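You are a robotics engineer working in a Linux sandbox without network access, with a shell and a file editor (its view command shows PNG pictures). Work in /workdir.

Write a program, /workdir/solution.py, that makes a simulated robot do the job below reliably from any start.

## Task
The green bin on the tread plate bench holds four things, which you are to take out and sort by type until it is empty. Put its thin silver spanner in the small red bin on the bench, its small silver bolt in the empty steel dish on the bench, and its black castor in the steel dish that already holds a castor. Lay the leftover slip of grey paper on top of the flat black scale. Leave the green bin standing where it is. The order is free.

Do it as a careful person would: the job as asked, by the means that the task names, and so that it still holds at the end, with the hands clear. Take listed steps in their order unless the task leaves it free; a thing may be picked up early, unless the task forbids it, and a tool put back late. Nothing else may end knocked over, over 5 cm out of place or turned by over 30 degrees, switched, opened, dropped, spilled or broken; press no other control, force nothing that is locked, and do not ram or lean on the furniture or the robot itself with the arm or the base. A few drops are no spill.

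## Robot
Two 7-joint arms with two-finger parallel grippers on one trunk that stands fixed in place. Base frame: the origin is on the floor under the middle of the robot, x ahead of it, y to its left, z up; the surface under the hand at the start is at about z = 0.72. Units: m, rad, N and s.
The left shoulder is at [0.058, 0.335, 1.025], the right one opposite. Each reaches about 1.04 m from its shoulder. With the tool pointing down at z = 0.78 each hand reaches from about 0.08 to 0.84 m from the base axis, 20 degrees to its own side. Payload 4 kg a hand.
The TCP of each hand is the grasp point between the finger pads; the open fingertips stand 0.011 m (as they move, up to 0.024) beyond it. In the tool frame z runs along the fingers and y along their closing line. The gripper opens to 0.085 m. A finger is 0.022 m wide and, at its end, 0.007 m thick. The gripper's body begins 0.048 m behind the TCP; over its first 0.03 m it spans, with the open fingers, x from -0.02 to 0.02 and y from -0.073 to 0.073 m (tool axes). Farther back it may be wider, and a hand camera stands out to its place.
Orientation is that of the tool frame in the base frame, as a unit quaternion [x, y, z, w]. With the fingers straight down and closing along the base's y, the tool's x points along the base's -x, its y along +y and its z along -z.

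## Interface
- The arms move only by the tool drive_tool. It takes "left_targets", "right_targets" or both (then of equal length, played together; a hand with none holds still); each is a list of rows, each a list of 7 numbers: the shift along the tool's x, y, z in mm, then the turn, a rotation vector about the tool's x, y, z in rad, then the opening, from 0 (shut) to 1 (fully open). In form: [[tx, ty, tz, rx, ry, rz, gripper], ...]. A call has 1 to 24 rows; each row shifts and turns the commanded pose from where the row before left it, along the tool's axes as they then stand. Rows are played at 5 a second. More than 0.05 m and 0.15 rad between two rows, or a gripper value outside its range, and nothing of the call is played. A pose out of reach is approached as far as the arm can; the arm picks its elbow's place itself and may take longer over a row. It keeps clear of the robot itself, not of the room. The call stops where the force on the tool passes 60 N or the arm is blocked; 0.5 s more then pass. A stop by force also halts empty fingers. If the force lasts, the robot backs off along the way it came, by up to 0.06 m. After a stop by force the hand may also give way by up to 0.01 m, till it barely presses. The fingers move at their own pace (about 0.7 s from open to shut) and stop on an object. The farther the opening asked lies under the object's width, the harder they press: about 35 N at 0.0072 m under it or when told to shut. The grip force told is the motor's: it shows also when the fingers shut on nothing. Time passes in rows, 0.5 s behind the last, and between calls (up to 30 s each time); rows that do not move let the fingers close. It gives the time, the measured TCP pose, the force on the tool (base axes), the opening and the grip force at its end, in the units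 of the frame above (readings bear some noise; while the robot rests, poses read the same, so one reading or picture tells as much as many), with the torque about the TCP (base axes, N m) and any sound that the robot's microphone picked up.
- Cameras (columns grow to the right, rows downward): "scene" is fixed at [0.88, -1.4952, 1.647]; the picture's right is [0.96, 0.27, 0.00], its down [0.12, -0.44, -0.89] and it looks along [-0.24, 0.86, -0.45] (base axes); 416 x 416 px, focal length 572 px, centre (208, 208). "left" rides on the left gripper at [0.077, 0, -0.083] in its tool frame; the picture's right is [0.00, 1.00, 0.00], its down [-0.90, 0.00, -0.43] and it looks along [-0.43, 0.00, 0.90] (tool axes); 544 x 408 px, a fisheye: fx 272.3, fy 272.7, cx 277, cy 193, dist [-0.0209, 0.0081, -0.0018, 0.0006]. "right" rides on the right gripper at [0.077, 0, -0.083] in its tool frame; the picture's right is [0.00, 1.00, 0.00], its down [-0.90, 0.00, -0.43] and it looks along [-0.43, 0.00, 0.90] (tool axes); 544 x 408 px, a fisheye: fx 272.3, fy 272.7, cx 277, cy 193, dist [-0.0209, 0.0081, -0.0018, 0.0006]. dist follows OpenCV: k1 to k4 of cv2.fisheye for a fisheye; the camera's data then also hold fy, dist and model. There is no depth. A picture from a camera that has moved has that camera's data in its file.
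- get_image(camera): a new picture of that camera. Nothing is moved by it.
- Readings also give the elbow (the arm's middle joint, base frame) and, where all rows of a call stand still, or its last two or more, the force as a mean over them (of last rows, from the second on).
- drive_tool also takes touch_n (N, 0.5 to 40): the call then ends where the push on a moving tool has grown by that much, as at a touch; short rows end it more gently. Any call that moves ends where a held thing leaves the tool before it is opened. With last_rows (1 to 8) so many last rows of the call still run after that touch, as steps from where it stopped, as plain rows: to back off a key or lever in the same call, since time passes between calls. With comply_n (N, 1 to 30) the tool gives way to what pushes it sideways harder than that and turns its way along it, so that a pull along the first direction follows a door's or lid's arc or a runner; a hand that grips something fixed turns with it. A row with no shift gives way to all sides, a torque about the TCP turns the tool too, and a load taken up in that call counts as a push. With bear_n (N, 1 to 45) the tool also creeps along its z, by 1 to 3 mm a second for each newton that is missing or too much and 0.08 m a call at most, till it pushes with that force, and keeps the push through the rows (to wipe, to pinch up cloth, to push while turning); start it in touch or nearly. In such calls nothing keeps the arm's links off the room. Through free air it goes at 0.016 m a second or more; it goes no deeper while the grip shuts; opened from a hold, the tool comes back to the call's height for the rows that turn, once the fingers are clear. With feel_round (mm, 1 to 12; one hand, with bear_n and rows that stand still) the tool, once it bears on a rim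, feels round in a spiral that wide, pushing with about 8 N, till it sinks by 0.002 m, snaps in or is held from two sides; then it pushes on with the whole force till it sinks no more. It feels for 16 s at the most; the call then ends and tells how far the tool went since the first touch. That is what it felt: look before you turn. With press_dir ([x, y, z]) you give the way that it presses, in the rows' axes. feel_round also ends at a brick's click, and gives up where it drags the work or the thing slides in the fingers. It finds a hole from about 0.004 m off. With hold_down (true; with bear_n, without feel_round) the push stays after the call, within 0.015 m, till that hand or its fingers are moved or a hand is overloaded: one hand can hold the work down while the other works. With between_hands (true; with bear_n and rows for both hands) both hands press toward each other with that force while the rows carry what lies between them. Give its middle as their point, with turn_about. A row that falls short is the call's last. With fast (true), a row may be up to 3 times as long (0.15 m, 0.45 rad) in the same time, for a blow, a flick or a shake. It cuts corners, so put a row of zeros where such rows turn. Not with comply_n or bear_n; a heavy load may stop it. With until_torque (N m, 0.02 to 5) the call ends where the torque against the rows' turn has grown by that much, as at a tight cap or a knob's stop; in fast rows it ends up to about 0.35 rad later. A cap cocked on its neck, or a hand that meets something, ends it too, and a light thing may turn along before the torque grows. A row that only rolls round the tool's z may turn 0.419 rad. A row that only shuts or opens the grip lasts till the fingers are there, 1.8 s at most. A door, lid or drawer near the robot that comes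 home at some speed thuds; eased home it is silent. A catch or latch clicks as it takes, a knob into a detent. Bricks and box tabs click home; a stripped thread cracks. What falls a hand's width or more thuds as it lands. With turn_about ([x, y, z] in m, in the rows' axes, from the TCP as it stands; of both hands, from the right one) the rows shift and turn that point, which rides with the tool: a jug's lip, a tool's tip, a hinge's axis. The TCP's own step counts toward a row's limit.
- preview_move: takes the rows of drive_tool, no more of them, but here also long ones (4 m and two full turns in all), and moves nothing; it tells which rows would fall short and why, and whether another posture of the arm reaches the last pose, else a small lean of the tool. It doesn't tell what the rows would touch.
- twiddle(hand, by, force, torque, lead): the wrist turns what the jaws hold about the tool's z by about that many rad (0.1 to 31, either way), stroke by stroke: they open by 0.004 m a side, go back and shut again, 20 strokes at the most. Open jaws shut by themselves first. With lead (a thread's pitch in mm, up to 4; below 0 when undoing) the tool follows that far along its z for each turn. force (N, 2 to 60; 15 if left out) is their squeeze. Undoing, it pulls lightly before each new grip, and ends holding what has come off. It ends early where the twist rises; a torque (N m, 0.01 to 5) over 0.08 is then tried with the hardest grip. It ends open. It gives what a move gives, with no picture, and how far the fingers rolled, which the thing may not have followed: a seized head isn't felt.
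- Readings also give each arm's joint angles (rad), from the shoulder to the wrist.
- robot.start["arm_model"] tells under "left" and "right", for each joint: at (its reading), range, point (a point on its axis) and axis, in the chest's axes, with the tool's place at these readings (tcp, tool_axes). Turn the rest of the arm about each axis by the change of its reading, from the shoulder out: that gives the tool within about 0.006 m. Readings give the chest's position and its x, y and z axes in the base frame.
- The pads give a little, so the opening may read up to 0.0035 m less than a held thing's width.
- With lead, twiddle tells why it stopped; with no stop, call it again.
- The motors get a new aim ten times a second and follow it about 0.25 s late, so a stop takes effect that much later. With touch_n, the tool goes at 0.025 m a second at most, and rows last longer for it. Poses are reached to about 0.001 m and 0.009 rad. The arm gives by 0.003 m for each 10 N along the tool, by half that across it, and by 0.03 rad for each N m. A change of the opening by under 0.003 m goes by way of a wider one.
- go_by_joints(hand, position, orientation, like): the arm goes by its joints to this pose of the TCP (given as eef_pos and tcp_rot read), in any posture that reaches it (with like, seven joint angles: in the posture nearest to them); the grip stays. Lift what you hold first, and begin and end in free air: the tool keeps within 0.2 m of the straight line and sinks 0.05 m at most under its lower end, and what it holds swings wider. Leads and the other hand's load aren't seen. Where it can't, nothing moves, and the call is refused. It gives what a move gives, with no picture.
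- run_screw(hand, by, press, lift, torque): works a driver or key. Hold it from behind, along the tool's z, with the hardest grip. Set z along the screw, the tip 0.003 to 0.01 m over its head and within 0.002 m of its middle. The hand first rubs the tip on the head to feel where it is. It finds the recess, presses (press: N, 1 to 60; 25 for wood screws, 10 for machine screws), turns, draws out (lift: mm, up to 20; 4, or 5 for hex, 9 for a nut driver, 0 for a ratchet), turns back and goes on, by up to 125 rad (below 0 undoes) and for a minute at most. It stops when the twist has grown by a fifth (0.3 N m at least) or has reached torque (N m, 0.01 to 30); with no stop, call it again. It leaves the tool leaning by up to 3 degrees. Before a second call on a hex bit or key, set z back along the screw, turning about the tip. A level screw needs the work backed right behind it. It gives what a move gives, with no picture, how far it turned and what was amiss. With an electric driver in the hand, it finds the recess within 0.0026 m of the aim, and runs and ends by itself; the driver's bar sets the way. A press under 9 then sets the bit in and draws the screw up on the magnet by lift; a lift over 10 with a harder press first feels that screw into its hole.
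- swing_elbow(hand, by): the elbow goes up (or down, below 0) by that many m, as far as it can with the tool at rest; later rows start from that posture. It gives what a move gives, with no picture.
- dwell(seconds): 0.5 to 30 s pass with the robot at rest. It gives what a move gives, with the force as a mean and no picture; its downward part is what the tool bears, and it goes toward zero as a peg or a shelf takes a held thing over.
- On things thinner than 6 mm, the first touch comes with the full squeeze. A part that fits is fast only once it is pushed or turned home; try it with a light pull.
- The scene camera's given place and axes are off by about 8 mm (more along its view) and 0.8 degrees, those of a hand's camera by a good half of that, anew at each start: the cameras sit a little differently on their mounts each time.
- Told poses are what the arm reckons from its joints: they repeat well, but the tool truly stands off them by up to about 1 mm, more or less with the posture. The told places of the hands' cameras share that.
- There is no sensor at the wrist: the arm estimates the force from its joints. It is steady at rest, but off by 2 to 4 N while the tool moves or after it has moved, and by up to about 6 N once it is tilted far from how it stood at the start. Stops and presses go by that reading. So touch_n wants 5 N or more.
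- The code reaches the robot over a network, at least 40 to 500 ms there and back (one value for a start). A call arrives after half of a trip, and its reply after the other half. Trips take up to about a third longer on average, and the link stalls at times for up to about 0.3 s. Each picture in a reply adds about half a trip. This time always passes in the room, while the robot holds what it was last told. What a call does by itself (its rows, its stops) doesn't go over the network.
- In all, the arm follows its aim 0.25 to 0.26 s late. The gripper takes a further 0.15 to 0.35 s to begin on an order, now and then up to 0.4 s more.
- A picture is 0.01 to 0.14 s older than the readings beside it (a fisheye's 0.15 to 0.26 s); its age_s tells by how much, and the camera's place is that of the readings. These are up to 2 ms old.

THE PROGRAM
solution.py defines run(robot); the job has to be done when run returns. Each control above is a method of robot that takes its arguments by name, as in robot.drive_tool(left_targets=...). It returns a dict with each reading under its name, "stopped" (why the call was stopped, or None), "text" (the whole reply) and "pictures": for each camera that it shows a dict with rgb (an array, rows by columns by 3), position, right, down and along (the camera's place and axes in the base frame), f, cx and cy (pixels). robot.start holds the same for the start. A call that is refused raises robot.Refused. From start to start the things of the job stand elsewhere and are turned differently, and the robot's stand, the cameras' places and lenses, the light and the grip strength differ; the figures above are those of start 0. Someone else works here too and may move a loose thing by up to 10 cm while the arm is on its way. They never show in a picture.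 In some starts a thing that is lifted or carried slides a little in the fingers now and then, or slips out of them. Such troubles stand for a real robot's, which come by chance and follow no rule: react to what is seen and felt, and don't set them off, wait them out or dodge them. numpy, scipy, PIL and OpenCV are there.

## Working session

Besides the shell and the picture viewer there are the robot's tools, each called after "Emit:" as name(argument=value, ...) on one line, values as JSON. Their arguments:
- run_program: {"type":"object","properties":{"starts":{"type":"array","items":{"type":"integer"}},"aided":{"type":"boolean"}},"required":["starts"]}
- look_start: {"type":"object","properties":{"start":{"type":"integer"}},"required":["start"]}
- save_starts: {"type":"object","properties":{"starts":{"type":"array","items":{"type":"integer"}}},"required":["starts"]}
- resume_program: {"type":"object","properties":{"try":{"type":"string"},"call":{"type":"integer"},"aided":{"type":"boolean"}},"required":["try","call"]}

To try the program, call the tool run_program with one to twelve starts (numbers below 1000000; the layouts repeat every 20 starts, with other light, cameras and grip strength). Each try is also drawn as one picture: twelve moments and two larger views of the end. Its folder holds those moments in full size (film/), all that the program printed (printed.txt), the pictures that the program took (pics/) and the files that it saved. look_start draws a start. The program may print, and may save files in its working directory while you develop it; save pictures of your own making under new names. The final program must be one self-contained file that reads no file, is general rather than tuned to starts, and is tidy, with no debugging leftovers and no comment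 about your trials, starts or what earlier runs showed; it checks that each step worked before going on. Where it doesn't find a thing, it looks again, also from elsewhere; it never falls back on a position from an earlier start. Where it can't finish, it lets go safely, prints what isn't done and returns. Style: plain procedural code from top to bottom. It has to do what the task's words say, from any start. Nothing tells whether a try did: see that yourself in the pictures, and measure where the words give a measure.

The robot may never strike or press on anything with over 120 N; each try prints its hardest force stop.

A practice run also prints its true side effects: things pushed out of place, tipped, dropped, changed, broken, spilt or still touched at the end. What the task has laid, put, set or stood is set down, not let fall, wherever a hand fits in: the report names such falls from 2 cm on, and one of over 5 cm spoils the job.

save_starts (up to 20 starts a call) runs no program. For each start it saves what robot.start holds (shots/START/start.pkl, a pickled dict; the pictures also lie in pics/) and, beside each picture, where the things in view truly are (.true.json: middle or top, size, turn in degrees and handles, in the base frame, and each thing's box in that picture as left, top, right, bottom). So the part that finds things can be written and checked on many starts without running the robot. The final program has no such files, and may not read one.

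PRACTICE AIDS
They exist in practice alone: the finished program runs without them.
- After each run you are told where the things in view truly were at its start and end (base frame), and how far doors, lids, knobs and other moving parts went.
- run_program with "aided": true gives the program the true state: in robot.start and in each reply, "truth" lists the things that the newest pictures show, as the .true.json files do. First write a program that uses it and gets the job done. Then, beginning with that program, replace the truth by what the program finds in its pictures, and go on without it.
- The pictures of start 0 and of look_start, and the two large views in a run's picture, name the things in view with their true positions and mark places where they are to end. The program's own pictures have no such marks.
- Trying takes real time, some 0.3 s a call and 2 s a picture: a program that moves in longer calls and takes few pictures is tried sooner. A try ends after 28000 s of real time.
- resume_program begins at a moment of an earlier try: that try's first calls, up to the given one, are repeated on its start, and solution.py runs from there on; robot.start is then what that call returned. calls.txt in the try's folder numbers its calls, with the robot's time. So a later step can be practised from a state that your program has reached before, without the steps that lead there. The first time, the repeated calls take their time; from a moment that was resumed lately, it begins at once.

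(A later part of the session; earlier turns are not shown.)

Emit:
run_program(starts=[724,725,726,727,728,729,730,731,732,733,734,735])

```text
start 724: the program ran to its end; ended at 592 s after 250 calls; force stops 0; side effects: none; picture: runs/026_start724/film.png
truly, at the start (base frame, m): bare castor middle [0.476, 0.051, 0.726], turned -89.0 degrees; steel parts dish middle [0.75, 0.32, 0.741], turned -90.0 degrees; spanner middle [0.55, 0.025, 0.728], turned -90.0 degrees; small red spares bin middle [0.504, -0.413, 0.77], turned -100.0 degrees; castor bolt middle [0.485, -0.026, 0.728], turned -90.0 degrees; steel parts dish middle [0.52, -0.17, 0.741], turned -90.0 degrees; paper scrap middle [0.505, 0.14, 0.724], its own corners [[0.513, 0.21, 0.724], [0.439, 0.116, 0.724], [0.498, 0.069, 0.724], [0.572, 0.164, 0.724]], 100% lying open; kitchen scale middle [0.504, 0.402, 0.729], turned 118.0 degrees; bare castor wheel middle [0.476, 0.037, 0.765], turned to -0.5 degrees (shut 0.0, open 360.0); large green spares bin middle [0.505, 0.07, 0.79], turned 0.0 degrees; bare castor fork middle [0.476, 0.046, 0.746], turned to -1.3 degrees (shut 0.0, open 360.0); kitchen scale tare button middle [0.554, 0.491, 0.739], slid to -0.0 (shut 0.0, open 0.002); far brake castor wheel middle [0.747, 0.306, 0.775], turned to 0.1 degrees (shut 0.0, open 360.0)
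truly, at the end (base frame, m): bare castor middle [0.72, 0.322, 0.736], turned -91.0 degrees; steel parts dish middle [0.75, 0.32, 0.741], turned -90.0 degrees; spanner middle [0.506, -0.414, 0.728], turned 171.0 degrees; small red spares bin middle [0.504, -0.413, 0.77], turned -100.0 degrees; castor bolt middle [0.519, -0.17, 0.738], turned -97.0 degrees; steel parts dish middle [0.52, -0.17, 0.741], turned -90.0 degrees; paper scrap middle [0.497, 0.397, 0.742], its own corners [[0.529, 0.457, 0.738], [0.434, 0.405, 0.738], [0.471, 0.339, 0.738], [0.565, 0.391, 0.738]], 96% lying open; kitchen scale middle [0.504, 0.402, 0.729], turned 118.0 degrees; kitchen scale tare button middle [0.554, 0.491, 0.739], slid to -0.0 (shut 0.0, open 0.002); bagged castor middle [0.7, -0.422, 0.745], turned 90.0 degrees; bare castor wheel middle [0.72, 0.308, 0.775], turned to -1.6 degrees (shut 0.0, open 360.0); full polythene bag middle [0.713, -0.418, 0.74]; castor fork middle [0.719, -0.417, 0.74], turned to -1.5 degrees (shut 0.0, open 360.0); castor wheel middle [0.696, -0.317, 0.736], turned to -0.4 degrees (shut 0.0, open 360.0); bare castor fork middle [0.72, 0.317, 0.756], turned to -1.3 degrees (shut 0.0, open 360.0); castor fork middle [0.714, -0.308, 0.74], turned to -2.6 degrees (shut 0.0, open 360.0)
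truly, parts that move: bare castor wheel turns from 0 (shut) to 360 (open) degrees: -0.5 at the start, -1.6 to -0.5 on the way, -1.6 at the end; bare castor fork turns from 0 (shut) to 360 (open) degrees: -1.3 at the start, -1.6 to -1.2 on the way, -1.3 at the end; kitchen scale tare button slides from 0 (shut) to 2 (open) mm: -0 at the start, -0 to -0 on the way, -0 at the end; far brake castor wheel turns from 0 (shut) to 360 (open) degrees: 0.1 at the start, 0.1 to 0.1 on the way, 0.1 at the end; castor fork turns from 0 (shut) to 360 (open) degrees: -1.5 at the start, -1.5 to -1.5 on the way, -1.5 at the end; castor wheel turns from 0 (shut) to 360 (open) degrees: -0.4 at the start, -0.4 to -0.4 on the way, -0.4 at the end; castor fork turns from 0 (shut) to 360 (open) degrees: -2.6 at the start, -2.6 to -2.6 on the way, -2.6 at the end; castor wheel turns from 0 (shut) to 360 (open) degrees: -0.1 at the start, -0.1 to -0.1 on the way, -0.1 at the end
spanner: it slipped out of the fingers
all four things are sorted

start 725: the program ran to its end; ended at 557 s after 232 calls; force stops 0; side effects: none; picture: runs/026_start725/film.png
truly, at the start (base frame, m): bare castor middle [0.476, 0.051, 0.726], turned -89.0 degrees; steel parts dish middle [0.75, 0.32, 0.741], turned -90.0 degrees; spanner middle [0.55, 0.025, 0.728], turned -90.0 degrees; small red spares bin middle [0.511, -0.415, 0.77], turned 93.0 degrees; castor bolt middle [0.485, -0.026, 0.728], turned -90.0 degrees; steel parts dish middle [0.52, -0.17, 0.741], turned -90.0 degrees; paper scrap middle [0.505, 0.14, 0.724], its own corners [[0.513, 0.21, 0.724], [0.439, 0.116, 0.724], [0.498, 0.069, 0.724], [0.572, 0.164, 0.724]], 100% lying open; kitchen scale middle [0.51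, 0.461, 0.729], turned 94.0 degrees; bare castor wheel middle [0.476, 0.037, 0.765], turned to -0.5 degrees (shut 0.0, open 360.0); bare castor fork middle [0.476, 0.046, 0.746], turned to -1.3 degrees (shut 0.0, open 360.0); large green spares bin middle [0.505, 0.07, 0.79], turned 0.0 degrees; bagged castor middle [0.71, -0.045, 0.745], turned -5.0 degrees; full polythene bag middle [0.714, -0.061, 0.74]
truly, at the end (base frame, m): bare castor middle [0.721, 0.323, 0.736], turned -92.0 degrees; steel parts dish middle [0.75, 0.32, 0.741], turned -90.0 degrees; spanner middle [0.511, -0.416, 0.728], turned -177.0 degrees; small red spares bin middle [0.511, -0.416, 0.77], turned 93.0 degrees; castor bolt middle [0.52, -0.171, 0.738], turned -90.0 degrees; steel parts dish middle [0.52, -0.17, 0.741], turned -90.0 degrees; paper scrap middle [0.498, 0.457, 0.741], its own corners [[0.445, 0.415, 0.738], [0.552, 0.425, 0.738], [0.545, 0.5, 0.739], [0.437, 0.489, 0.738]], 96% lying open; kitchen scale middle [0.51, 0.461, 0.729], turned 94.0 degrees; kitchen scale tare button middle [0.592, 0.522, 0.739], slid to -0.0 (shut 0.0, open 0.002); bagged castor middle [0.7, -0.422, 0.745], turned 90.0 degrees; bare castor wheel middle [0.72, 0.309, 0.775], turned to -1.1 degrees (shut 0.0, open 360.0); full polythene bag middle [0.713, -0.418, 0.74]; castor fork middle [0.719, -0.417, 0.74], turned to -1.5 degrees (shut 0.0, open 360.0); castor wheel middle [0.696, -0.317, 0.736], turned to -0.4 degrees (shut 0.0, open 360.0); bare castor fork middle [0.72, 0.318, 0.756], turned to -1.4 degrees (shut 0.0, open 360.0); castor fork middle [0.714, -0.308, 0.74], turned to -2.6 degrees (shut 0.0, open 360.0)
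truly, parts that move: bare castor wheel turns from 0 (shut) to 360 (open) degrees: -0.5 at the start, -1.1 to -0.5 on the way, -1.1 at the end; bare castor fork turns from 0 (shut) to 360 (open) degrees: -1.3 at the start, -4.2 to -1.3 on the way, -1.4 at the end; kitchen scale tare button slides from 0 (shut) to 2 (open) mm: -0 at the start, -0 to -0 on the way, -0 at the end; far brake castor wheel turns from 0 (shut) to 360 (open) degrees: 0.1 at the start, 0 to 0.1 on the way, 0 at the end; castor fork turns from 0 (shut) to 360 (open) degrees: -1.5 at the start, -1.5 to -1.5 on the way, -1.5 at the end; castor wheel turns from 0 (shut) to 360 (open) degrees: -0.4 at the start, -0.4 to -0.4 on the way, -0.4 at the end; castor fork turns from 0 (shut) to 360 (open) degrees: -2.6 at the start, -2.6 to -2.6 on the way, -2.6 at the end; castor wheel turns from 0 (shut) to 360 (open) degrees: -0.1 at the start, -0.1 to -0.1 on the way, -0.1 at the end
all four things are sorted

start 726: the program ran to its end; ended at 544 s after 242 calls; force stops 0; side effects: none; picture: runs/026_start726/film.png
truly, at the start (base frame, m): bare castor middle [0.526, 0.101, 0.726], turned -89.0 degrees; steel parts dish middle [0.8, 0.37, 0.741], turned -90.0 degrees; spanner middle [0.6, 0.075, 0.728], turned -90.0 degrees; small red spares bin middle [0.581, -0.385, 0.77], turned -5.0 degrees; castor bolt middle [0.535, 0.024, 0.728], turned -90.0 degrees; steel parts dish middle [0.499, -0.141, 0.741], turned 7.0 degrees; paper scrap middle [0.555, 0.19, 0.724], its own corners [[0.563, 0.26, 0.724], [0.489, 0.166, 0.724], [0.548, 0.119, 0.724], [0.622, 0.214, 0.724]], 100% lying open; kitchen scale middle [0.531, 0.452, 0.729], turned -136.0 degrees; large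 green spares bin middle [0.555, 0.12, 0.79], turned 0.0 degrees; bare castor wheel middle [0.526, 0.087, 0.765], turned to -0.5 degrees (shut 0.0, open 360.0); bare castor fork middle [0.526, 0.096, 0.746], turned to -1.3 degrees (shut 0.0, open 360.0); kitchen scale tare button middle [0.432, 0.476, 0.739], slid to -0.0 (shut 0.0, open 0.002)
truly, at the end (base frame, m): bare castor middle [0.77, 0.371, 0.736], turned -92.0 degrees; steel parts dish middle [0.8, 0.37, 0.741], turned -90.0 degrees; spanner middle [0.582, -0.386, 0.728], turned -94.0 degrees; small red spares bin middle [0.581, -0.385, 0.77], turned -4.0 degrees; castor bolt middle [0.502, -0.142, 0.738], turned -93.0 degrees; steel parts dish middle [0.499, -0.141, 0.741], turned 7.0 degrees; paper scrap middle [0.536, 0.445, 0.741], its own corners [[0.47, 0.46, 0.738], [0.544, 0.382, 0.738], [0.599, 0.434, 0.739], [0.524, 0.512, 0.738]], 97% lying open; kitchen scale middle [0.531, 0.452, 0.729], turned -136.0 degrees; kitchen scale tare button middle [0.432, 0.476, 0.739], slid to -0.0 (shut 0.0, open 0.002); large green spares bin middle [0.556, 0.12, 0.79], turned 0.0 degrees; bare castor wheel middle [0.769, 0.357, 0.775], turned to -1.5 degrees (shut 0.0, open 360.0); bagged castor middle [0.75, -0.372, 0.745], turned 90.0 degrees
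truly, parts that move: bare castor wheel turns from 0 (shut) to 360 (open) degrees: -0.5 at the start, -1.9 to -0.5 on the way, -1.5 at the end; bare castor fork turns from 0 (shut) to 360 (open) degrees: -1.3 at the start, -1.5 to -1.2 on the way, -1.5 at the end; kitchen scale tare button slides from 0 (shut) to 2 (open) mm: -0 at the start, -0 to -0 on the way, -0 at the end; far brake castor wheel turns from 0 (shut) to 360 (open) degrees: 0.1 at the start, -1.6 to 0.1 on the way, -1.6 at the end; far brake castor pedal turns from 0 (shut) to 24 (open) degrees: -0 at the start, -0 to -0 on the way, -0 at the end; far brake castor fork turns from 0 (shut) to 360 (open) degrees: -12.6 at the start, -12.6 to -11.6 on the way, -11.6 at the end; castor wheel turns from 0 (shut) to 360 (open) degrees: -0.4 at the start, -0.4 to -0 on the way, -0 at the end; castor fork turns from 0 (shut) to 360 (open) degrees: -2.6 at the start, -2.6 to -2.6 on the way, -2.6 at the end
all four things are sorted

start 727: the program ran to its end; ended at 564 s after 236 calls; force stops 0; side effects: none; picture: runs/026_start727/film.png
truly, at the start (base frame, m): bare castor middle [0.526, 0.001, 0.726], turned -89.0 degrees; steel parts dish middle [0.8, 0.27, 0.741], turned -90.0 degrees; spanner middle [0.6, -0.025, 0.728], turned -90.0 degrees; small red spares bin middle [0.506, -0.455, 0.77], turned -11.0 degrees; castor bolt middle [0.535, -0.076, 0.728], turned -90.0 degrees; steel parts dish middle [0.57, -0.22, 0.741], turned -90.0 degrees; paper scrap middle [0.555, 0.09, 0.724], its own corners [[0.563, 0.16, 0.724], [0.489, 0.066, 0.724], [0.548, 0.02, 0.724], [0.622, 0.114, 0.724]], 100% lying open; kitchen scale middle [0.53, 0.359, 0.729], turned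 162.0 degrees; large green spares bin middle [0.555, 0.02, 0.79], turned 0.0 degrees; bare castor wheel middle [0.526, -0.013, 0.765], turned to -0.5 degrees (shut 0.0, open 360.0); bare castor fork middle [0.526, -0.004, 0.746], turned to -1.3 degrees (shut 0.0, open 360.0)
truly, at the end (base frame, m): bare castor middle [0.769, 0.273, 0.736], turned -96.0 degrees; steel parts dish middle [0.8, 0.27, 0.741], turned -90.0 degrees; spanner middle [0.507, -0.454, 0.728], turned -101.0 degrees; small red spares bin middle [0.506, -0.455, 0.77], turned -11.0 degrees; castor bolt middle [0.569, -0.219, 0.738], turned -92.0 degrees; steel parts dish middle [0.57, -0.22, 0.741], turned -90.0 degrees; paper scrap middle [0.524, 0.335, 0.742], its own corners [[0.507, 0.401, 0.738], [0.473, 0.299, 0.738], [0.544, 0.275, 0.738], [0.578, 0.377, 0.738]], 96% lying open; kitchen scale middle [0.53, 0.359, 0.729], turned 162.0 degrees; kitchen scale tare button middle [0.505, 0.458, 0.739], slid to -0.0 (shut 0.0, open 0.002); bagged castor middle [0.75, -0.472, 0.745], turned 90.0 degrees
truly, parts that move: bare castor wheel turns from 0 (shut) to 360 (open) degrees: -0.5 at the start, -1.9 to -0.5 on the way, -1.9 at the end; bare castor fork turns from 0 (shut) to 360 (open) degrees: -1.3 at the start, -2.1 to 0.5 on the way, 0.5 at the end; kitchen scale tare button slides from 0 (shut) to 2 (open) mm: -0 at the start, -0 to -0 on the way, -0 at the end; far brake castor wheel turns from 0 (shut) to 360 (open) degrees: 0.1 at the start, -1.6 to 0.1 on the way, -1.6 at the end; far brake castor fork turns from 0 (shut) to 360 (open) degrees: -12.6 at the start, -13.2 to -11.5 on the way, -11.5 at the end; far brake castor pedal turns from 0 (shut) to 24 (open) degrees: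 -0 at the start, -0 to -0 on the way, -0 at the end; castor wheel turns from 0 (shut) to 360 (open) degrees: -0.4 at the start, -0.4 to -0.4 on the way, -0.4 at the end; castor fork turns from 0 (shut) to 360 (open) degrees: -2.6 at the start, -2.6 to -2.6 on the way, -2.6 at the end
all four things are sorted

start 728: the program ran to its end; ended at 550 s after 246 calls; force stops 0; side effects: none; picture: runs/026_start728/film.png
truly, at the start (base frame, m): bare castor middle [0.476, 0.101, 0.726], turned -89.0 degrees; steel parts dish middle [0.75, 0.37, 0.741], turned -90.0 degrees; spanner middle [0.55, 0.075, 0.728], turned -90.0 degrees; small red spares bin middle [0.513, -0.327, 0.77], turned -135.0 degrees; steel parts dish middle [0.52, -0.12, 0.741], turned -90.0 degrees; paper scrap middle [0.505, 0.19, 0.724], its own corners [[0.513, 0.26, 0.724], [0.439, 0.166, 0.724], [0.498, 0.119, 0.724], [0.572, 0.214, 0.724]], 100% lying open; kitchen scale middle [0.481, 0.437, 0.729], turned 145.0 degrees; bare castor wheel middle [0.476, 0.087, 0.765], turned to -0.5 degrees (shut 0.0, open 360.0); kitchen scale tare button middle [0.485, 0.539, 0.739], slid to -0.0 (shut 0.0, open 0.002); bare castor fork middle [0.476, 0.096, 0.746], turned to -1.3 degrees (shut 0.0, open 360.0); large green spares bin middle [0.505, 0.12, 0.79], turned 0.0 degrees; far brake castor wheel middle [0.747, 0.356, 0.775], turned to 0.1 degrees (shut 0.0, open 360.0); far brake castor fork middle [0.749, 0.365, 0.756], turned to -12.6 degrees (shut 0.0, open 360.0); far brake castor pedal middle [0.743, 0.336, 0.746], turned to -0.0 degrees (shut 0.0, open 24.0); far brake castor middle [0.75, 0.37, 0.736], turned -90.0 degrees
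truly, at the end (base frame, m): bare castor middle [0.719, 0.372, 0.736], turned -95.0 degrees; steel parts dish middle [0.75, 0.37, 0.741], turned -90.0 degrees; spanner middle [0.514, -0.327, 0.728], turned -45.0 degrees; small red spares bin middle [0.513, -0.327, 0.77], turned -135.0 degrees; castor bolt middle [0.519, -0.121, 0.738], turned -97.0 degrees; steel parts dish middle [0.52, -0.12, 0.741], turned -90.0 degrees; paper scrap middle [0.48, 0.436, 0.742], its own corners [[0.483, 0.504, 0.738], [0.421, 0.418, 0.739], [0.479, 0.372, 0.738], [0.544, 0.46, 0.738]], 97% lying open; kitchen scale middle [0.481, 0.437, 0.729], turned 145.0 degrees; kitchen scale tare button middle [0.485, 0.539, 0.739], slid to -0.0 (shut 0.0, open 0.002); bare castor wheel middle [0.719, 0.358, 0.775], turned to -1.6 degrees (shut 0.0, open 360.0); bagged castor middle [0.7, -0.372, 0.745], turned 90.0 degrees; bare castor fork middle [0.719, 0.367, 0.756], turned to 3.5 degrees (shut 0.0, open 360.0); large green spares bin middle [0.505, 0.12, 0.79], turned 0.0 degrees; near brake castor middle [0.667, -0.617, 0.745], turned 30.0 degrees; full polythene bag middle [0.713, -0.368, 0.74]; castor fork middle [0.719, -0.367, 0.74], turned to -1.5 degrees (shut 0.0, open 360.0)
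truly, parts that move: bare castor wheel turns from 0 (shut) to 360 (open) degrees: -0.5 at the start, -1.6 to -0.5 on the way, -1.6 at the end; kitchen scale tare button slides from 0 (shut) to 2 (open) mm: -0 at the start, -0 to -0 on the way, -0 at the end; bare castor fork turns from 0 (shut) to 360 (open) degrees: -1.3 at the start, -2.6 to 3.5 on the way, 3.5 at the end; far brake castor wheel turns from 0 (shut) to 360 (open) degrees: 0.1 at the start, -0.1 to 0.1 on the way, -0 at the end; far brake castor fork turns from 0 (shut) to 360 (open) degrees: -12.6 at the start, -12.6 to -10.6 on the way, -10.6 at the end; far brake castor pedal turns from 0 (shut) to 24 (open) degrees: -0 at the start, -0 to -0 on the way, -0 at the end; castor fork turns from 0 (shut) to 360 (open) degrees: -1.5 at the start, -1.9 to -1.2 on the way, -1.5 at the end; near brake castor fork turns from 0 (shut) to 360 (open) degrees: -12.6 at the start, -12.6 to -12.6 on the way, -12.6 at the end
spanner: it is no longer where it was seen
all four things are sorted

start 729: the program ran to its end; ended at 584 s after 241 calls; force stops 0; side effects: none; picture: runs/026_start729/film.png
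truly, at the start (base frame, m): bare castor middle [0.476, 0.051, 0.726], turned -89.0 degrees; steel parts dish middle [0.75, 0.32, 0.741], turned -90.0 degrees; spanner middle [0.55, 0.025, 0.728], turned -90.0 degrees; small red spares bin middle [0.478, -0.425, 0.77], turned -130.0 degrees; castor bolt middle [0.485, -0.026, 0.728], turned -90.0 degrees; steel parts dish middle [0.537, -0.203, 0.741], turned 175.0 degrees; paper scrap middle [0.505, 0.14, 0.724], its own corners [[0.513, 0.21, 0.724], [0.439, 0.116, 0.724], [0.498, 0.069, 0.724], [0.572, 0.164, 0.724]], 100% lying open; kitchen scale middle [0.496, 0.36, 0.729], turned -13.0 degrees; kitchen scale tare button middle [0.53, 0.264, 0.739], slid to -0.0 (shut 0.0, open 0.002); bare castor wheel middle [0.476, 0.037, 0.765], turned to -0.5 degrees (shut 0.0, open 360.0); large green spares bin middle [0.505, 0.07, 0.79], turned 0.0 degrees; bare castor fork middle [0.476, 0.046, 0.746], turned to -1.3 degrees (shut 0.0, open 360.0); far brake castor wheel middle [0.747, 0.306, 0.775], turned to 0.1 degrees (shut 0.0, open 360.0); far brake castor fork middle [0.749, 0.315, 0.756], turned to -12.6 degrees (shut 0.0, open 360.0); far brake castor pedal middle [0.743, 0.286, 0.746], turned to -0.0 degrees (shut 0.0, open 24.0); far brake castor middle [0.75, 0.32, 0.736], turned -90.0 degrees
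truly, at the end (base frame, m): bare castor middle [0.72, 0.32, 0.736], turned -89.0 degrees; steel parts dish middle [0.75, 0.32, 0.741], turned -90.0 degrees; spanner middle [0.477, -0.427, 0.728], turned 140.0 degrees; small red spares bin middle [0.478, -0.425, 0.77], turned -130.0 degrees; castor bolt middle [0.536, -0.204, 0.738], turned -97.0 degrees; steel parts dish middle [0.537, -0.203, 0.741], turned 175.0 degrees; paper scrap middle [0.496, 0.365, 0.742], its own corners [[0.473, 0.429, 0.738], [0.448, 0.324, 0.738], [0.521, 0.307, 0.738], [0.546, 0.412, 0.738]], 96% lying open; kitchen scale middle [0.496, 0.36, 0.729], turned -13.0 degrees; kitchen scale tare button middle [0.53, 0.264, 0.739], slid to -0.0 (shut 0.0, open 0.002); bagged castor middle [0.7, -0.422, 0.745], turned 90.0 degrees; bare castor wheel middle [0.72, 0.306, 0.775], turned to -2.5 degrees (shut 0.0, open 360.0); full polythene bag middle [0.713, -0.418, 0.74]; castor fork middle [0.719, -0.417, 0.74], turned to -1.5 degrees (shut 0.0, open 360.0); castor wheel middle [0.696, -0.317, 0.736], turned to -0.4 degrees (shut 0.0, open 360.0); bare castor fork middle [0.72, 0.315, 0.756], turned to -0.7 degrees (shut 0.0, open 360.0); castor fork middle [0.714, -0.308, 0.74], turned to -2.6 degrees (shut 0.0, open 360.0)
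truly, parts that move: kitchen scale tare button slides from 0 (shut) to 2 (open) mm: -0 at the start, -0 to -0 on the way, -0 at the end; bare castor wheel turns from 0 (shut) to 360 (open) degrees: -0.5 at the start, -2.5 to -0.5 on the way, -2.5 at the end; bare castor fork turns from 0 (shut) to 360 (open) degrees: -1.3 at the start, -2.7 to -0.7 on the way, -0.7 at the end; far brake castor wheel turns from 0 (shut) to 360 (open) degrees: 0.1 at the start, 0 to 0.1 on the way, 0 at the end; far brake castor fork turns from 0 (shut) to 360 (open) degrees: -12.6 at the start, -13.5 to -12.6 on the way, -13.5 at the end; far brake castor pedal turns from 0 (shut) to 24 (open) degrees: -0 at the start, -0 to -0 on the way, -0 at the end; castor fork turns from 0 (shut) to 360 (open) degrees: -1.2 at the start, -2.6 to -1.2 on the way, -1.2 at the end; castor fork turns from 0 (shut) to 360 (open) degrees: -1.5 at the start, -1.5 to -1.5 on the way, -1.5 at the end
all four things are sorted

start 730: the program ran to its end; ended at 512 s after 234 calls; force stops 0; side effects: none; picture: runs/026_start730/film.png
truly, at the start (base frame, m): bare castor middle [0.476, 0.001, 0.726], turned -89.0 degrees; steel parts dish middle [0.75, 0.27, 0.741], turned -90.0 degrees; spanner middle [0.55, -0.025, 0.728], turned -90.0 degrees; small red spares bin middle [0.491, -0.492, 0.77], turned -15.0 degrees; castor bolt middle [0.485, -0.076, 0.728], turned -90.0 degrees; steel parts dish middle [0.52, -0.22, 0.741], turned -90.0 degrees; paper scrap middle [0.505, 0.09, 0.724], its own corners [[0.513, 0.16, 0.724], [0.439, 0.066, 0.724], [0.498, 0.019, 0.724], [0.572, 0.114, 0.724]], 100% lying open; kitchen scale middle [0.475, 0.37, 0.729], turned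 161.0 degrees; large green spares bin middle [0.505, 0.02, 0.79], turned 0.0 degrees; bare castor wheel middle [0.476, -0.013, 0.765], turned to -0.5 degrees (shut 0.0, open 360.0); far brake castor wheel middle [0.747, 0.256, 0.775], turned to 0.1 degrees (shut 0.0, open 360.0); bare castor fork middle [0.476, -0.004, 0.746], turned to -1.3 degrees (shut 0.0, open 360.0); far brake castor fork middle [0.749, 0.265, 0.756], turned to -12.6 degrees (shut 0.0, open 360.0); far brake castor pedal middle [0.743, 0.236, 0.746], turned to -0.0 degrees (shut 0.0, open 24.0); frontmost empty polythene bag of the heap middle [0.758, -0.157, 0.777]; full polythene bag middle [0.721, -0.239, 0.74]
truly, at the end (base frame, m): bare castor middle [0.72, 0.272, 0.736], turned -93.0 degrees; steel parts dish middle [0.75, 0.27, 0.741], turned -90.0 degrees; spanner middle [0.491, -0.492, 0.728], turned -104.0 degrees; small red spares bin middle [0.491, -0.492, 0.77], turned -15.0 degrees; castor bolt middle [0.518, -0.222, 0.738], turned -97.0 degrees; steel parts dish middle [0.52, -0.22, 0.741], turned -90.0 degrees; paper scrap middle [0.474, 0.368, 0.742], its own corners [[0.458, 0.434, 0.738], [0.423, 0.333, 0.739], [0.493, 0.308, 0.738], [0.528, 0.41, 0.738]], 96% lying open; kitchen scale middle [0.475, 0.37, 0.729], turned 161.0 degrees; kitchen scale tare button middle [0.452, 0.469, 0.739], slid to -0.0 (shut 0.0, open 0.002); bagged castor middle [0.7, -0.472, 0.745], turned 90.0 degrees; castor wheel middle [0.696, -0.367, 0.736], turned to -0.4 degrees (shut 0.0, open 360.0); full polythene bag middle [0.713, -0.468, 0.74]; castor fork middle [0.719, -0.467, 0.74], turned to -1.5 degrees (shut 0.0, open 360.0); castor fork middle [0.714, -0.358, 0.74], turned to -2.6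 degrees (shut 0.0, open 360.0); front-row full polythene bag second from the right middle [0.723, -0.356, 0.74]; bare castor wheel middle [0.719, 0.258, 0.775], turned to -2.2 degrees (shut 0.0, open 360.0)
truly, parts that move: bare castor wheel turns from 0 (shut) to 360 (open) degrees: -0.5 at the start, -2.2 to -0.5 on the way, -2.2 at the end; far brake castor wheel turns from 0 (shut) to 360 (open) degrees: 0.1 at the start, 0 to 0.1 on the way, -0 at the end; bare castor fork turns from 0 (shut) to 360 (open) degrees: -1.3 at the start, -1.3 to 0.1 on the way, 0.1 at the end; far brake castor fork turns from 0 (shut) to 360 (open) degrees: -12.6 at the start, -13.5 to -12.6 on the way, -13.4 at the end; far brake castor pedal turns from 0 (shut) to 24 (open) degrees: -0 at the start, -0 to -0 on the way, -0 at the end; kitchen scale tare button slides from 0 (shut) to 2 (open) mm: -0 at the start, -0 to -0 on the way, -0 at the end; castor wheel turns from 0 (shut) to 360 (open) degrees: -0 at the start, -0.4 to -0 on the way, -0.4 at the end; castor fork turns from 0 (shut) to 360 (open) degrees: -1.5 at the start, -1.5 to -1.5 on the way, -1.5 at the end
all four things are sorted

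start 731: the program ran to its end; ended at 543 s after 242 calls; force stops 0; side effects: none; picture: runs/026_start731/film.png
truly, at the start (base frame, m): bare castor middle [0.526, 0.051, 0.726], turned -89.0 degrees; steel parts dish middle [0.8, 0.32, 0.741], turned -90.0 degrees; spanner middle [0.6, 0.025, 0.728], turned -90.0 degrees; small red spares bin middle [0.525, -0.344, 0.77], turned -86.0 degrees; castor bolt middle [0.535, -0.026, 0.728], turned -90.0 degrees; steel parts dish middle [0.57, -0.17, 0.741], turned -90.0 degrees; paper scrap middle [0.555, 0.14, 0.724], its own corners [[0.563, 0.21, 0.724], [0.489, 0.116, 0.724], [0.548, 0.069, 0.724], [0.622, 0.164, 0.724]], 100% lying open; kitchen scale middle [0.576, 0.433, 0.729], turned 178.0 degrees; bare castor wheel middle [0.526, 0.037, 0.765], turned to -0.5 degrees (shut 0.0, open 360.0); bare castor fork middle [0.526, 0.046, 0.746], turned to -1.3 degrees (shut 0.0, open 360.0); large green spares bin middle [0.555, 0.07, 0.79], turned 0.0 degrees
truly, at the end (base frame, m): bare castor middle [0.769, 0.322, 0.736], turned -96.0 degrees; steel parts dish middle [0.8, 0.32, 0.741], turned -90.0 degrees; spanner middle [0.527, -0.344, 0.728], turned -176.0 degrees; small red spares bin middle [0.525, -0.344, 0.77], turned -86.0 degrees; castor bolt middle [0.569, -0.172, 0.738], turned -97.0 degrees; steel parts dish middle [0.57, -0.17, 0.741], turned -90.0 degrees; paper scrap middle [0.578, 0.438, 0.742], its own corners [[0.542, 0.496, 0.738], [0.539, 0.389, 0.738], [0.614, 0.386, 0.738], [0.617, 0.494, 0.738]], 94% lying open; kitchen scale middle [0.576, 0.433, 0.729], turned 178.0 degrees; kitchen scale tare button middle [0.524, 0.521, 0.739], slid to -0.0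 (shut 0.0, open 0.002); bagged castor middle [0.75, -0.422, 0.745], turned 90.0 degrees
truly, parts that move: bare castor wheel turns from 0 (shut) to 360 (open) degrees: -0.5 at the start, -1.8 to -0.5 on the way, -1.8 at the end; bare castor fork turns from 0 (shut) to 360 (open) degrees: -1.3 at the start, -5.7 to 2 on the way, 2 at the end; kitchen scale tare button slides from 0 (shut) to 2 (open) mm: -0 at the start, -0 to -0 on the way, -0 at the end; far brake castor wheel turns from 0 (shut) to 360 (open) degrees: 0.1 at the start, -1.7 to 0.1 on the way, -1.7 at the end; far brake castor fork turns from 0 (shut) to 360 (open) degrees: -12.6 at the start, -12.6 to -11.7 on the way, -11.7 at the end; far brake castor pedal turns from 0 (shut) to 24 (open) degrees: -0 at the start, -0 to -0 on the way, -0 at the end; castor wheel turns from 0 (shut) to 360 (open) degrees: -0.4 at the start, -0.4 to -0 on the way, -0.1 at the end; castor fork turns from 0 (shut) to 360 (open) degrees: -2.6 at the start, -2.6 to -2.6 on the way, -2.6 at the end
spanner: it is no longer where it was seen
all four things are sorted

start 732: the program ran to its end; ended at 578 s after 240 calls; force stops 0; side effects: none; picture: runs/026_start732/film.png
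truly, at the start (base frame, m): bare castor middle [0.526, 0.001, 0.726], turned -89.0 degrees; steel parts dish middle [0.8, 0.27, 0.741], turned -90.0 degrees; spanner middle [0.6, -0.025, 0.728], turned -90.0 degrees; small red spares bin middle [0.566, -0.413, 0.77], turned -103.0 degrees; steel parts dish middle [0.496, -0.233, 0.741], turned -175.0 degrees; paper scrap middle [0.555, 0.09, 0.724], its own corners [[0.563, 0.16, 0.724], [0.489, 0.066, 0.724], [0.548, 0.019, 0.724], [0.622, 0.114, 0.724]], 100% lying open; kitchen scale middle [0.549, 0.332, 0.729], turned 28.0 degrees; kitchen scale tare button middle [0.638, 0.282, 0.739], slid to -0.0 (shut 0.0, open 0.002); large green spares bin middle [0.555, 0.02, 0.79], turned 0.0 degrees; bare castor wheel middle [0.526, -0.013, 0.765], turned to -0.5 degrees (shut 0.0, open 360.0); bare castor fork middle [0.526, -0.004, 0.746], turned to -1.3 degrees (shut 0.0, open 360.0); far brake castor wheel middle [0.797, 0.256, 0.775], turned to 0.1 degrees (shut 0.0, open 360.0); far brake castor fork middle [0.799, 0.265, 0.756], turned to -12.6 degrees (shut 0.0, open 360.0); far brake castor pedal middle [0.793, 0.236, 0.746], turned to -0.0 degrees (shut 0.0, open 24.0)
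truly, at the end (base frame, m): bare castor middle [0.77, 0.272, 0.736], turned -94.0 degrees; steel parts dish middle [0.8, 0.27, 0.741], turned -90.0 degrees; spanner middle [0.567, -0.414, 0.728], turned 168.0 degrees; small red spares bin middle [0.566, -0.413, 0.77], turned -103.0 degrees; castor bolt middle [0.496, -0.232, 0.738], turned -92.0 degrees; steel parts dish middle [0.496, -0.233, 0.741], turned -175.0 degrees; paper scrap middle [0.54, 0.347, 0.741], its own corners [[0.479, 0.377, 0.738], [0.533, 0.284, 0.738], [0.598, 0.321, 0.74], [0.545, 0.414, 0.738]], 96% lying open; kitchen scale middle [0.549, 0.332, 0.729], turned 28.0 degrees; kitchen scale tare button middle [0.638, 0.282, 0.739], slid to -0.0 (shut 0.0, open 0.002); bagged castor middle [0.75, -0.472, 0.745], turned 90.0 degrees
truly, parts that move: kitchen scale tare button slides from 0 (shut) to 2 (open) mm: -0 at the start, -0 to -0 on the way, -0 at the end; bare castor wheel turns from 0 (shut) to 360 (open) degrees: -0.5 at the start, -0.9 to -0.5 on the way, -0.8 at the end; bare castor fork turns from 0 (shut) to 360 (open) degrees: -1.3 at the start, -2.9 to -0.2 on the way, -0.2 at the end; far brake castor wheel turns from 0 (shut) to 360 (open) degrees: 0.1 at the start, -1.3 to 0.1 on the way, -1.1 at the end; far brake castor fork turns from 0 (shut) to 360 (open) degrees: -12.6 at the start, -12.6 to -11.4 on the way, -11.9 at the end; far brake castor pedal turns from 0 (shut) to 24 (open) degrees: -0 at the start, -0 to -0 on the way, -0 at the end; castor wheel turns from 0 (shut) to 360 (open) degrees: -0.1 at the start, -0.4 to -0 on the way, -0 at the end; castor wheel turns from 0 (shut) to 360 (open) degrees: -0.4 at the start, -0.4 to -0.4 on the way, -0.4 at the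 end
all four things are sorted

start 733: the program ran to its end; ended at 544 s after 235 calls; force stops 0; side effects: none; picture: runs/026_start733/film.png
truly, at the start (base frame, m): bare castor middle [0.476, 0.101, 0.726], turned -89.0 degrees; steel parts dish middle [0.75, 0.37, 0.741], turned -90.0 degrees; spanner middle [0.55, 0.075, 0.728], turned -90.0 degrees; small red spares bin middle [0.512, -0.354, 0.77], turned -167.0 degrees; castor bolt middle [0.485, 0.024, 0.728], turned -90.0 degrees; steel parts dish middle [0.462, -0.122, 0.741], turned 3.0 degrees; paper scrap middle [0.505, 0.19, 0.724], its own corners [[0.513, 0.26, 0.724], [0.439, 0.166, 0.724], [0.498, 0.12, 0.724], [0.572, 0.214, 0.724]], 100% lying open; kitchen scale middle [0.529, 0.499, 0.729], turned 106.0 degrees; bare castor wheel middle [0.476, 0.087, 0.765], turned to -0.5 degrees (shut 0.0, open 360.0); bare castor fork middle [0.476, 0.096, 0.746], turned to -1.3 degrees (shut 0.0, open 360.0); large green spares bin middle [0.505, 0.12, 0.79], turned 0.0 degrees; bagged castor middle [0.71, 0.005, 0.745], turned -5.0 degrees; full polythene bag middle [0.714, -0.01, 0.74]; castor fork middle [0.713, -0.015, 0.74], turned to -1.2 degrees (shut 0.0, open 360.0); frontmost empty polythene bag of the heap middle [0.758, -0.057, 0.777]; castor wheel middle [0.72, -0.034, 0.736], turned to -0.0 degrees (shut 0.0, open 360.0)
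truly, at the end (base frame, m): bare castor middle [0.723, 0.373, 0.736], turned -91.0 degrees; steel parts dish middle [0.75, 0.37, 0.741], turned -90.0 degrees; spanner middle [0.514, -0.358, 0.728], turned -76.0 degrees; small red spares bin middle [0.512, -0.354, 0.77], turned -167.0 degrees; castor bolt middle [0.462, -0.124, 0.738], turned -97.0 degrees; steel parts dish middle [0.462, -0.122, 0.741], turned 3.0 degrees; paper scrap middle [0.507, 0.493, 0.742], its own corners [[0.551, 0.545, 0.738], [0.447, 0.516, 0.738], [0.468, 0.444, 0.738], [0.571, 0.472, 0.738]], 97% lying open; kitchen scale middle [0.529, 0.499, 0.729], turned 107.0 degrees; kitchen scale tare button middle [0.596, 0.576, 0.739], slid to -0.0 (shut 0.0, open 0.002); bare castor wheel middle [0.722, 0.359, 0.775], turned to -2.1 degrees (shut 0.0, open 360.0); bagged castor middle [0.7, -0.372, 0.745], turned 90.0 degrees; large green spares bin middle [0.505, 0.12, 0.79], turned 0.0 degrees; bare castor fork middle [0.723, 0.368, 0.756], turned to -1.9 degrees (shut 0.0, open 360.0); near brake castor middle [0.667, -0.617, 0.745], turned 30.0 degrees; full polythene bag middle [0.713, -0.368, 0.74]; castor fork middle [0.72, -0.367, 0.74], turned to -1.5 degrees (shut 0.0, open 360.0)
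truly, parts that move: bare castor wheel turns from 0 (shut) to 360 (open) degrees: -0.5 at the start, -2.1 to -0.5 on the way, -2.1 at the end; bare castor fork turns from 0 (shut) to 360 (open) degrees: -1.3 at the start, -2.7 to -1.3 on the way, -1.9 at the end; castor fork turns from 0 (shut) to 360 (open) degrees: -1.2 at the start, -1.9 to -1.2 on the way, -1.5 at the end; castor wheel turns from 0 (shut) to 360 (open) degrees: -0 at the start, -0.1 to -0 on the way, -0 at the end; kitchen scale tare button slides from 0 (shut) to 2 (open) mm: -0 at the start, -0 to -0 on the way, -0 at the end; far brake castor wheel turns from 0 (shut) to 360 (open) degrees: 0.1 at the start, 0.1 to 0.1 on the way, 0.1 at the end; far brake castor fork turns from 0 (shut) to 360 (open) degrees: -12.6 at the start, -12.6 to -11.7 on the way, -11.8 at the end; far brake castor pedal turns from 0 (shut) to 24 (open) degrees: -0 at the start, -0 to -0 on the way, -0 at the end
all four things are sorted

start 734: the program ran to its end; ended at 581 s after 233 calls; force stops 0; side effects: none; picture: runs/026_start734/film.png
truly, at the start (base frame, m): bare castor middle [0.476, 0.051, 0.726], turned -89.0 degrees; steel parts dish middle [0.75, 0.32, 0.741], turned -90.0 degrees; spanner middle [0.55, 0.025, 0.728], turned -90.0 degrees; small red spares bin middle [0.504, -0.383, 0.77], turned 115.0 degrees; steel parts dish middle [0.474, -0.183, 0.741], turned 175.0 degrees; paper scrap middle [0.505, 0.14, 0.724], its own corners [[0.513, 0.21, 0.724], [0.439, 0.116, 0.724], [0.498, 0.069, 0.724], [0.572, 0.164, 0.724]], 100% lying open; kitchen scale middle [0.521, 0.428, 0.729], turned 58.0 degrees; kitchen scale tare button middle [0.623, 0.428, 0.739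], slid to -0.0 (shut 0.0, open 0.002); large green spares bin middle [0.505, 0.07, 0.79], turned 0.0 degrees; far brake castor wheel middle [0.747, 0.306, 0.775], turned to 0.1 degrees (shut 0.0, open 360.0); far brake castor fork middle [0.749, 0.315, 0.756], turned to -12.6 degrees (shut 0.0, open 360.0); far brake castor pedal middle [0.743, 0.286, 0.746], turned to -0.0 degrees (shut 0.0, open 24.0); bare castor wheel middle [0.476, 0.037, 0.765], turned to -0.5 degrees (shut 0.0, open 360.0); far brake castor middle [0.75, 0.32, 0.736], turned -90.0 degrees; bare castor fork middle [0.476, 0.046, 0.746], turned to -1.3 degrees (shut 0.0, open 360.0); castor wheel middle [0.72, 0.078, 0.736], turned to -0.1 degrees (shut 0.0, open 360.0)
truly, at the end (base frame, m): bare castor middle [0.721, 0.321, 0.736], turned -91.0 degrees; steel parts dish middle [0.75, 0.32, 0.741], turned -90.0 degrees; spanner middle [0.503, -0.385, 0.728], turned -154.0 degrees; small red spares bin middle [0.504, -0.383, 0.77], turned 115.0 degrees; castor bolt middle [0.473, -0.183, 0.738], turned -97.0 degrees; steel parts dish middle [0.474, -0.183, 0.741], turned 175.0 degrees; paper scrap middle [0.503, 0.437, 0.742], its own corners [[0.435, 0.436, 0.738], [0.525, 0.378, 0.738], [0.566, 0.441, 0.738], [0.475, 0.499, 0.738]], 96% lying open; kitchen scale middle [0.521, 0.428, 0.729], turned 58.0 degrees; kitchen scale tare button middle [0.623, 0.428, 0.739], slid to -0.0 (shut 0.0, open 0.002); bagged castor middle [0.7, -0.422, 0.745], turned 90.0 degrees; bare castor wheel middle [0.72, 0.307, 0.775], turned to -1.3 degrees (shut 0.0, open 360.0); full polythene bag middle [0.713, -0.418, 0.74]; castor fork middle [0.719, -0.417, 0.74], turned to -1.5 degrees (shut 0.0, open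 360.0); castor wheel middle [0.696, -0.317, 0.736], turned to -0.4 degrees (shut 0.0, open 360.0); bare castor fork middle [0.721, 0.316, 0.756], turned to -2.1 degrees (shut 0.0, open 360.0); castor fork middle [0.714, -0.308, 0.74], turned to -2.6 degrees (shut 0.0, open 360.0)
truly, parts that move: kitchen scale tare button slides from 0 (shut) to 2 (open) mm: -0 at the start, -0 to -0 on the way, -0 at the end; far brake castor wheel turns from 0 (shut) to 360 (open) degrees: 0.1 at the start, 0 to 0.1 on the way, 0 at the end; far brake castor fork turns from 0 (shut) to 360 (open) degrees: -12.6 at the start, -12.6 to -10 on the way, -10 at the end; far brake castor pedal turns from 0 (shut) to 24 (open) degrees: -0 at the start, -0 to -0 on the way, -0 at the end; bare castor wheel turns from 0 (shut) to 360 (open) degrees: -0.5 at the start, -1.3 to -0.5 on the way, -1.3 at the end; bare castor fork turns from 0 (shut) to 360 (open) degrees: -1.3 at the start, -2.1 to -1.3 on the way, -2.1 at the end; castor wheel turns from 0 (shut) to 360 (open) degrees: -0.1 at the start, -0.4 to -0 on the way, -0.4 at the end; castor fork turns from 0 (shut) to 360 (open) degrees: -1.5 at the start, -1.5 to -1.5 on the way, -1.5 at the end
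all four things are sorted

start 735: the program ran to its end; ended at 659 s after 249 calls; force stops 0; side effects: none; picture: runs/026_start735/film.png
truly, at the start (base frame, m): bare castor middle [0.526, 0.101, 0.726], turned -89.0 degrees; steel parts dish middle [0.8, 0.37, 0.741], turned -90.0 degrees; spanner middle [0.6, 0.075, 0.728], turned -90.0 degrees; small red spares bin middle [0.559, -0.341, 0.77], turned 109.0 degrees; castor bolt middle [0.535, 0.024, 0.728], turned -90.0 degrees; steel parts dish middle [0.543, -0.127, 0.741], turned 5.0 degrees; paper scrap middle [0.555, 0.19, 0.724], its own corners [[0.563, 0.26, 0.724], [0.489, 0.166, 0.724], [0.548, 0.119, 0.724], [0.622, 0.214, 0.724]], 100% lying open; kitchen scale middle [0.588, 0.49, 0.729], turned 102.0 degrees; bare castor wheel middle [0.526, 0.087, 0.765], turned to -0.5 degrees (shut 0.0, open 360.0); large green spares bin middle [0.555, 0.12, 0.79], turned 0.0 degrees; bare castor fork middle [0.526, 0.096, 0.746], turned to -1.3 degrees (shut 0.0, open 360.0)
truly, at the end (base frame, m): bare castor middle [0.77, 0.37, 0.736], turned -90.0 degrees; steel parts dish middle [0.8, 0.37, 0.741], turned -90.0 degrees; spanner middle [0.566, -0.337, 0.728], turned -161.0 degrees; small red spares bin middle [0.559, -0.341, 0.77], turned 110.0 degrees; castor bolt middle [0.543, -0.128, 0.738], turned -97.0 degrees; steel parts dish middle [0.543, -0.127, 0.741], turned 5.0 degrees; paper scrap middle [0.582, 0.49, 0.742], its own corners [[0.629, 0.539, 0.738], [0.524, 0.515, 0.738], [0.54, 0.443, 0.738], [0.646, 0.466, 0.738]], 96% lying open; kitchen scale middle [0.588, 0.49, 0.729], turned 102.0 degrees; kitchen scale tare button middle [0.661, 0.561,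 0.739], slid to -0.0 (shut 0.0, open 0.002); large green spares bin middle [0.555, 0.12, 0.79], turned 0.0 degrees; bare castor wheel middle [0.769, 0.356, 0.775], turned to -1.9 degrees (shut 0.0, open 360.0); bagged castor middle [0.75, -0.372, 0.745], turned 90.0 degrees
truly, parts that move: bare castor wheel turns from 0 (shut) to 360 (open) degrees: -0.5 at the start, -2.1 to -0.5 on the way, -1.9 at the end; bare castor fork turns from 0 (shut) to 360 (open) degrees: -1.3 at the start, -2.2 to -1.1 on the way, -1.8 at the end; kitchen scale tare button slides from 0 (shut) to 2 (open) mm: -0 at the start, -0 to -0 on the way, -0 at the end; far brake castor wheel turns from 0 (shut) to 360 (open) degrees: 0.1 at the start, -2.7 to 0.1 on the way, -2.7 at the end; far brake castor pedal turns from 0 (shut) to 24 (open) degrees: -0 at the start, -0 to -0 on the way, -0 at the end; far brake castor fork turns from 0 (shut) to 360 (open) degrees: -12.6 at the start, -12.6 to -9 on the way, -9 at the end; castor wheel turns from 0 (shut) to 360 (open) degrees: -0.1 at the start, -0.1 to -0.1 on the way, -0.1 at the end; castor wheel turns from 0 (shut) to 360 (open) degrees: -0.4 at the start, -0.4 to -0.4 on the way, -0.4 at the end
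spanner: it slipped out of the fingers
all four things are sorted
```

View /workdir/runs/026_start724/film.png

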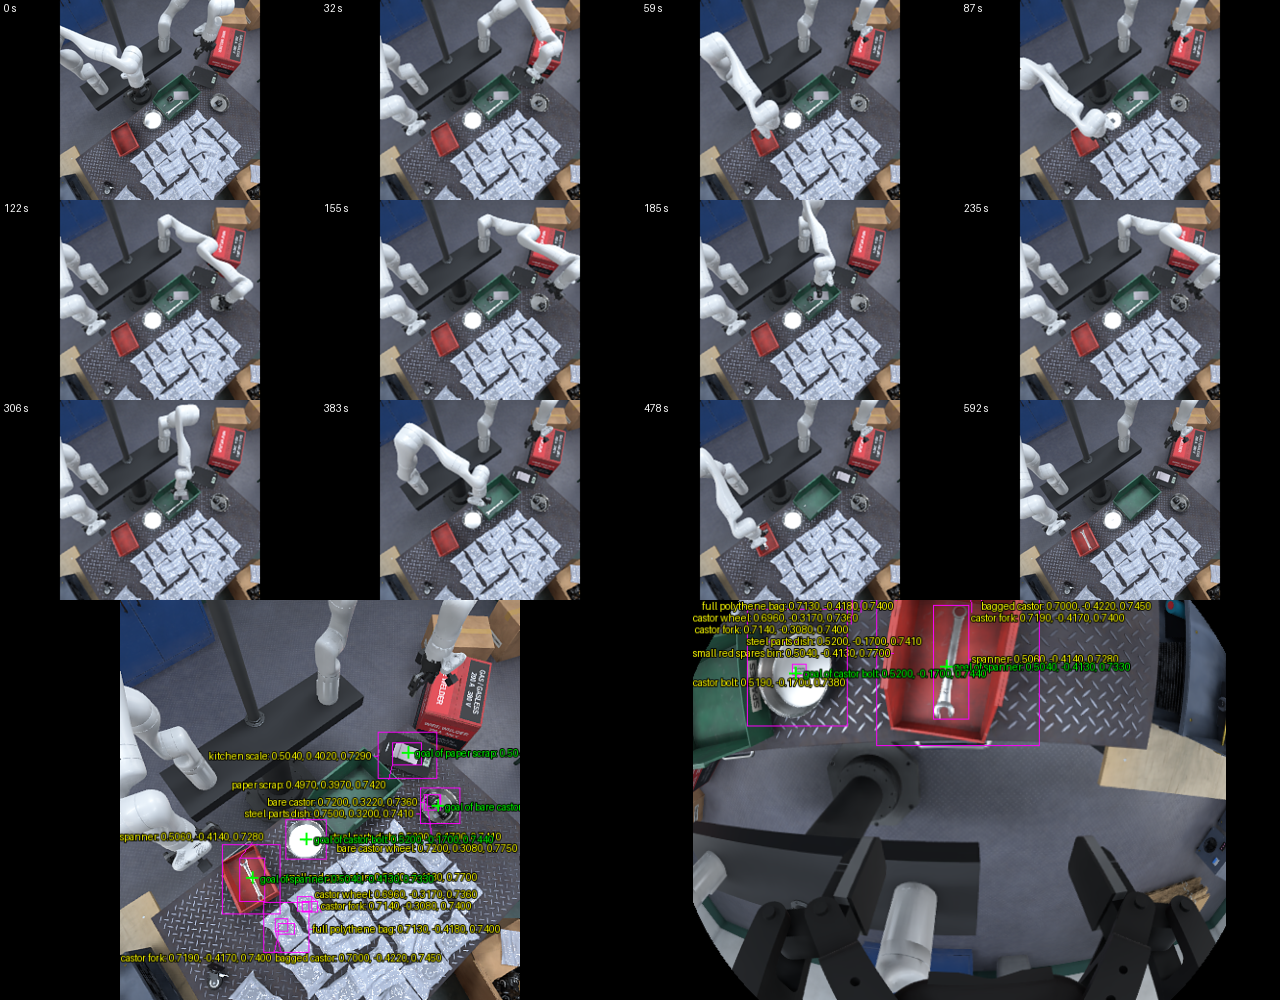

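View /workdir/runs/026_start735/film.png

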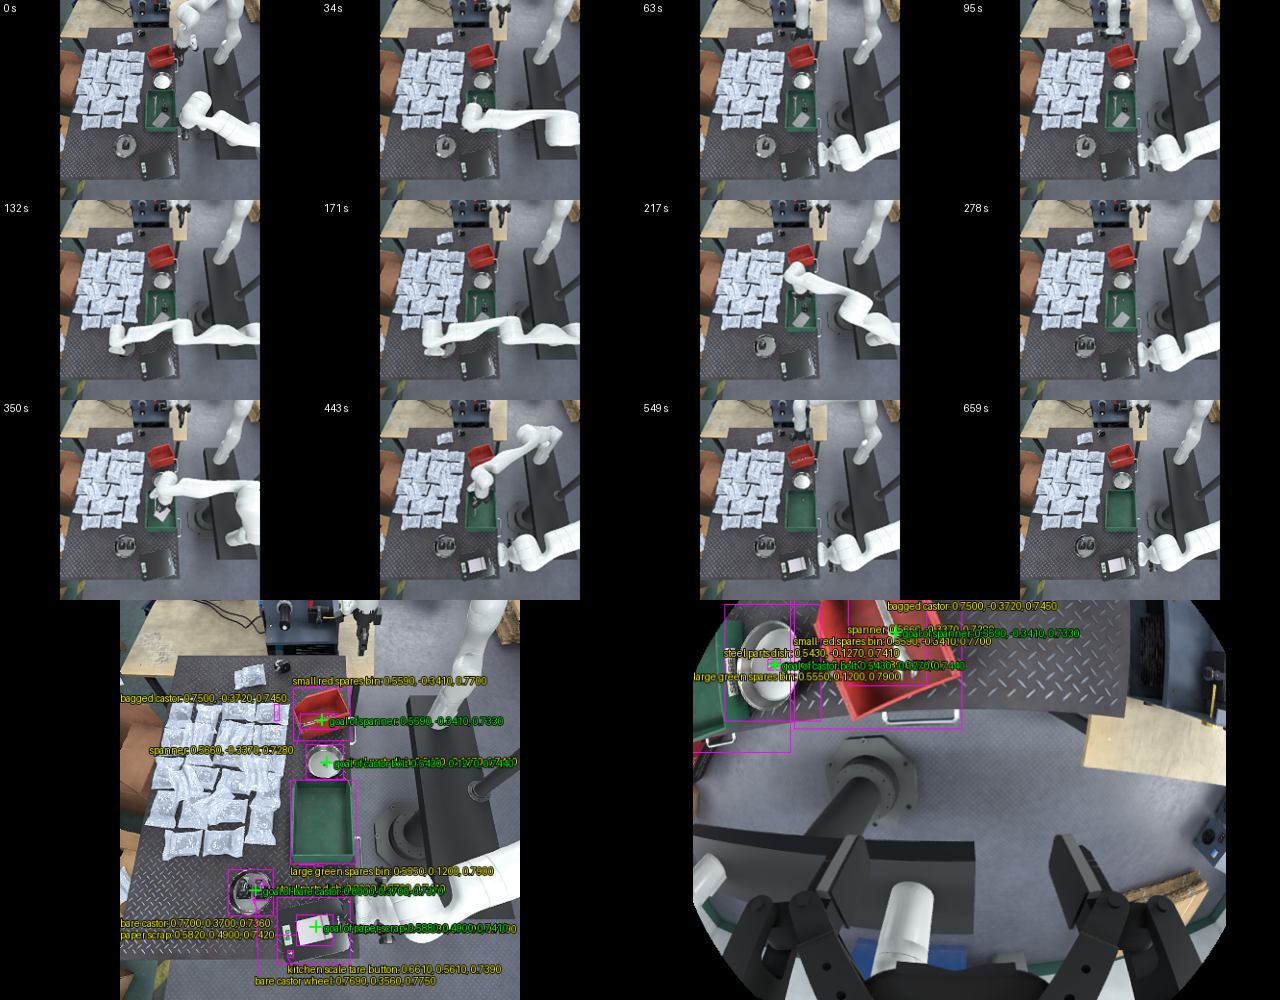

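```bash
cd /workdir && cp solution.py final_026.py && ls runs/026_start724/film runs/026_start724/pics | head -40
```

```text
runs/026_start724/film:
00_0s.png
01_32s.png
02_59s.png
03_87s.png
04_122s.png
05_155s.png
06_185s.png
07_235s.png
08_306s.png
09_383s.png
10_478s.png
11_592s.png

runs/026_start724/pics:
000_left.json
000_left.png
000_right.json
000_right.png
000_scene.json
000_scene.png
006_left.json
006_left.png
009_left.json
009_left.png
011_left.json
011_left.png
015_left.json
015_left.png
017_left.json
017_left.png
020_left.json
020_left.png
027_right.json
027_right.png
029_right.json
029_right.png
032_right.json
032_right.png
036_right.json
```

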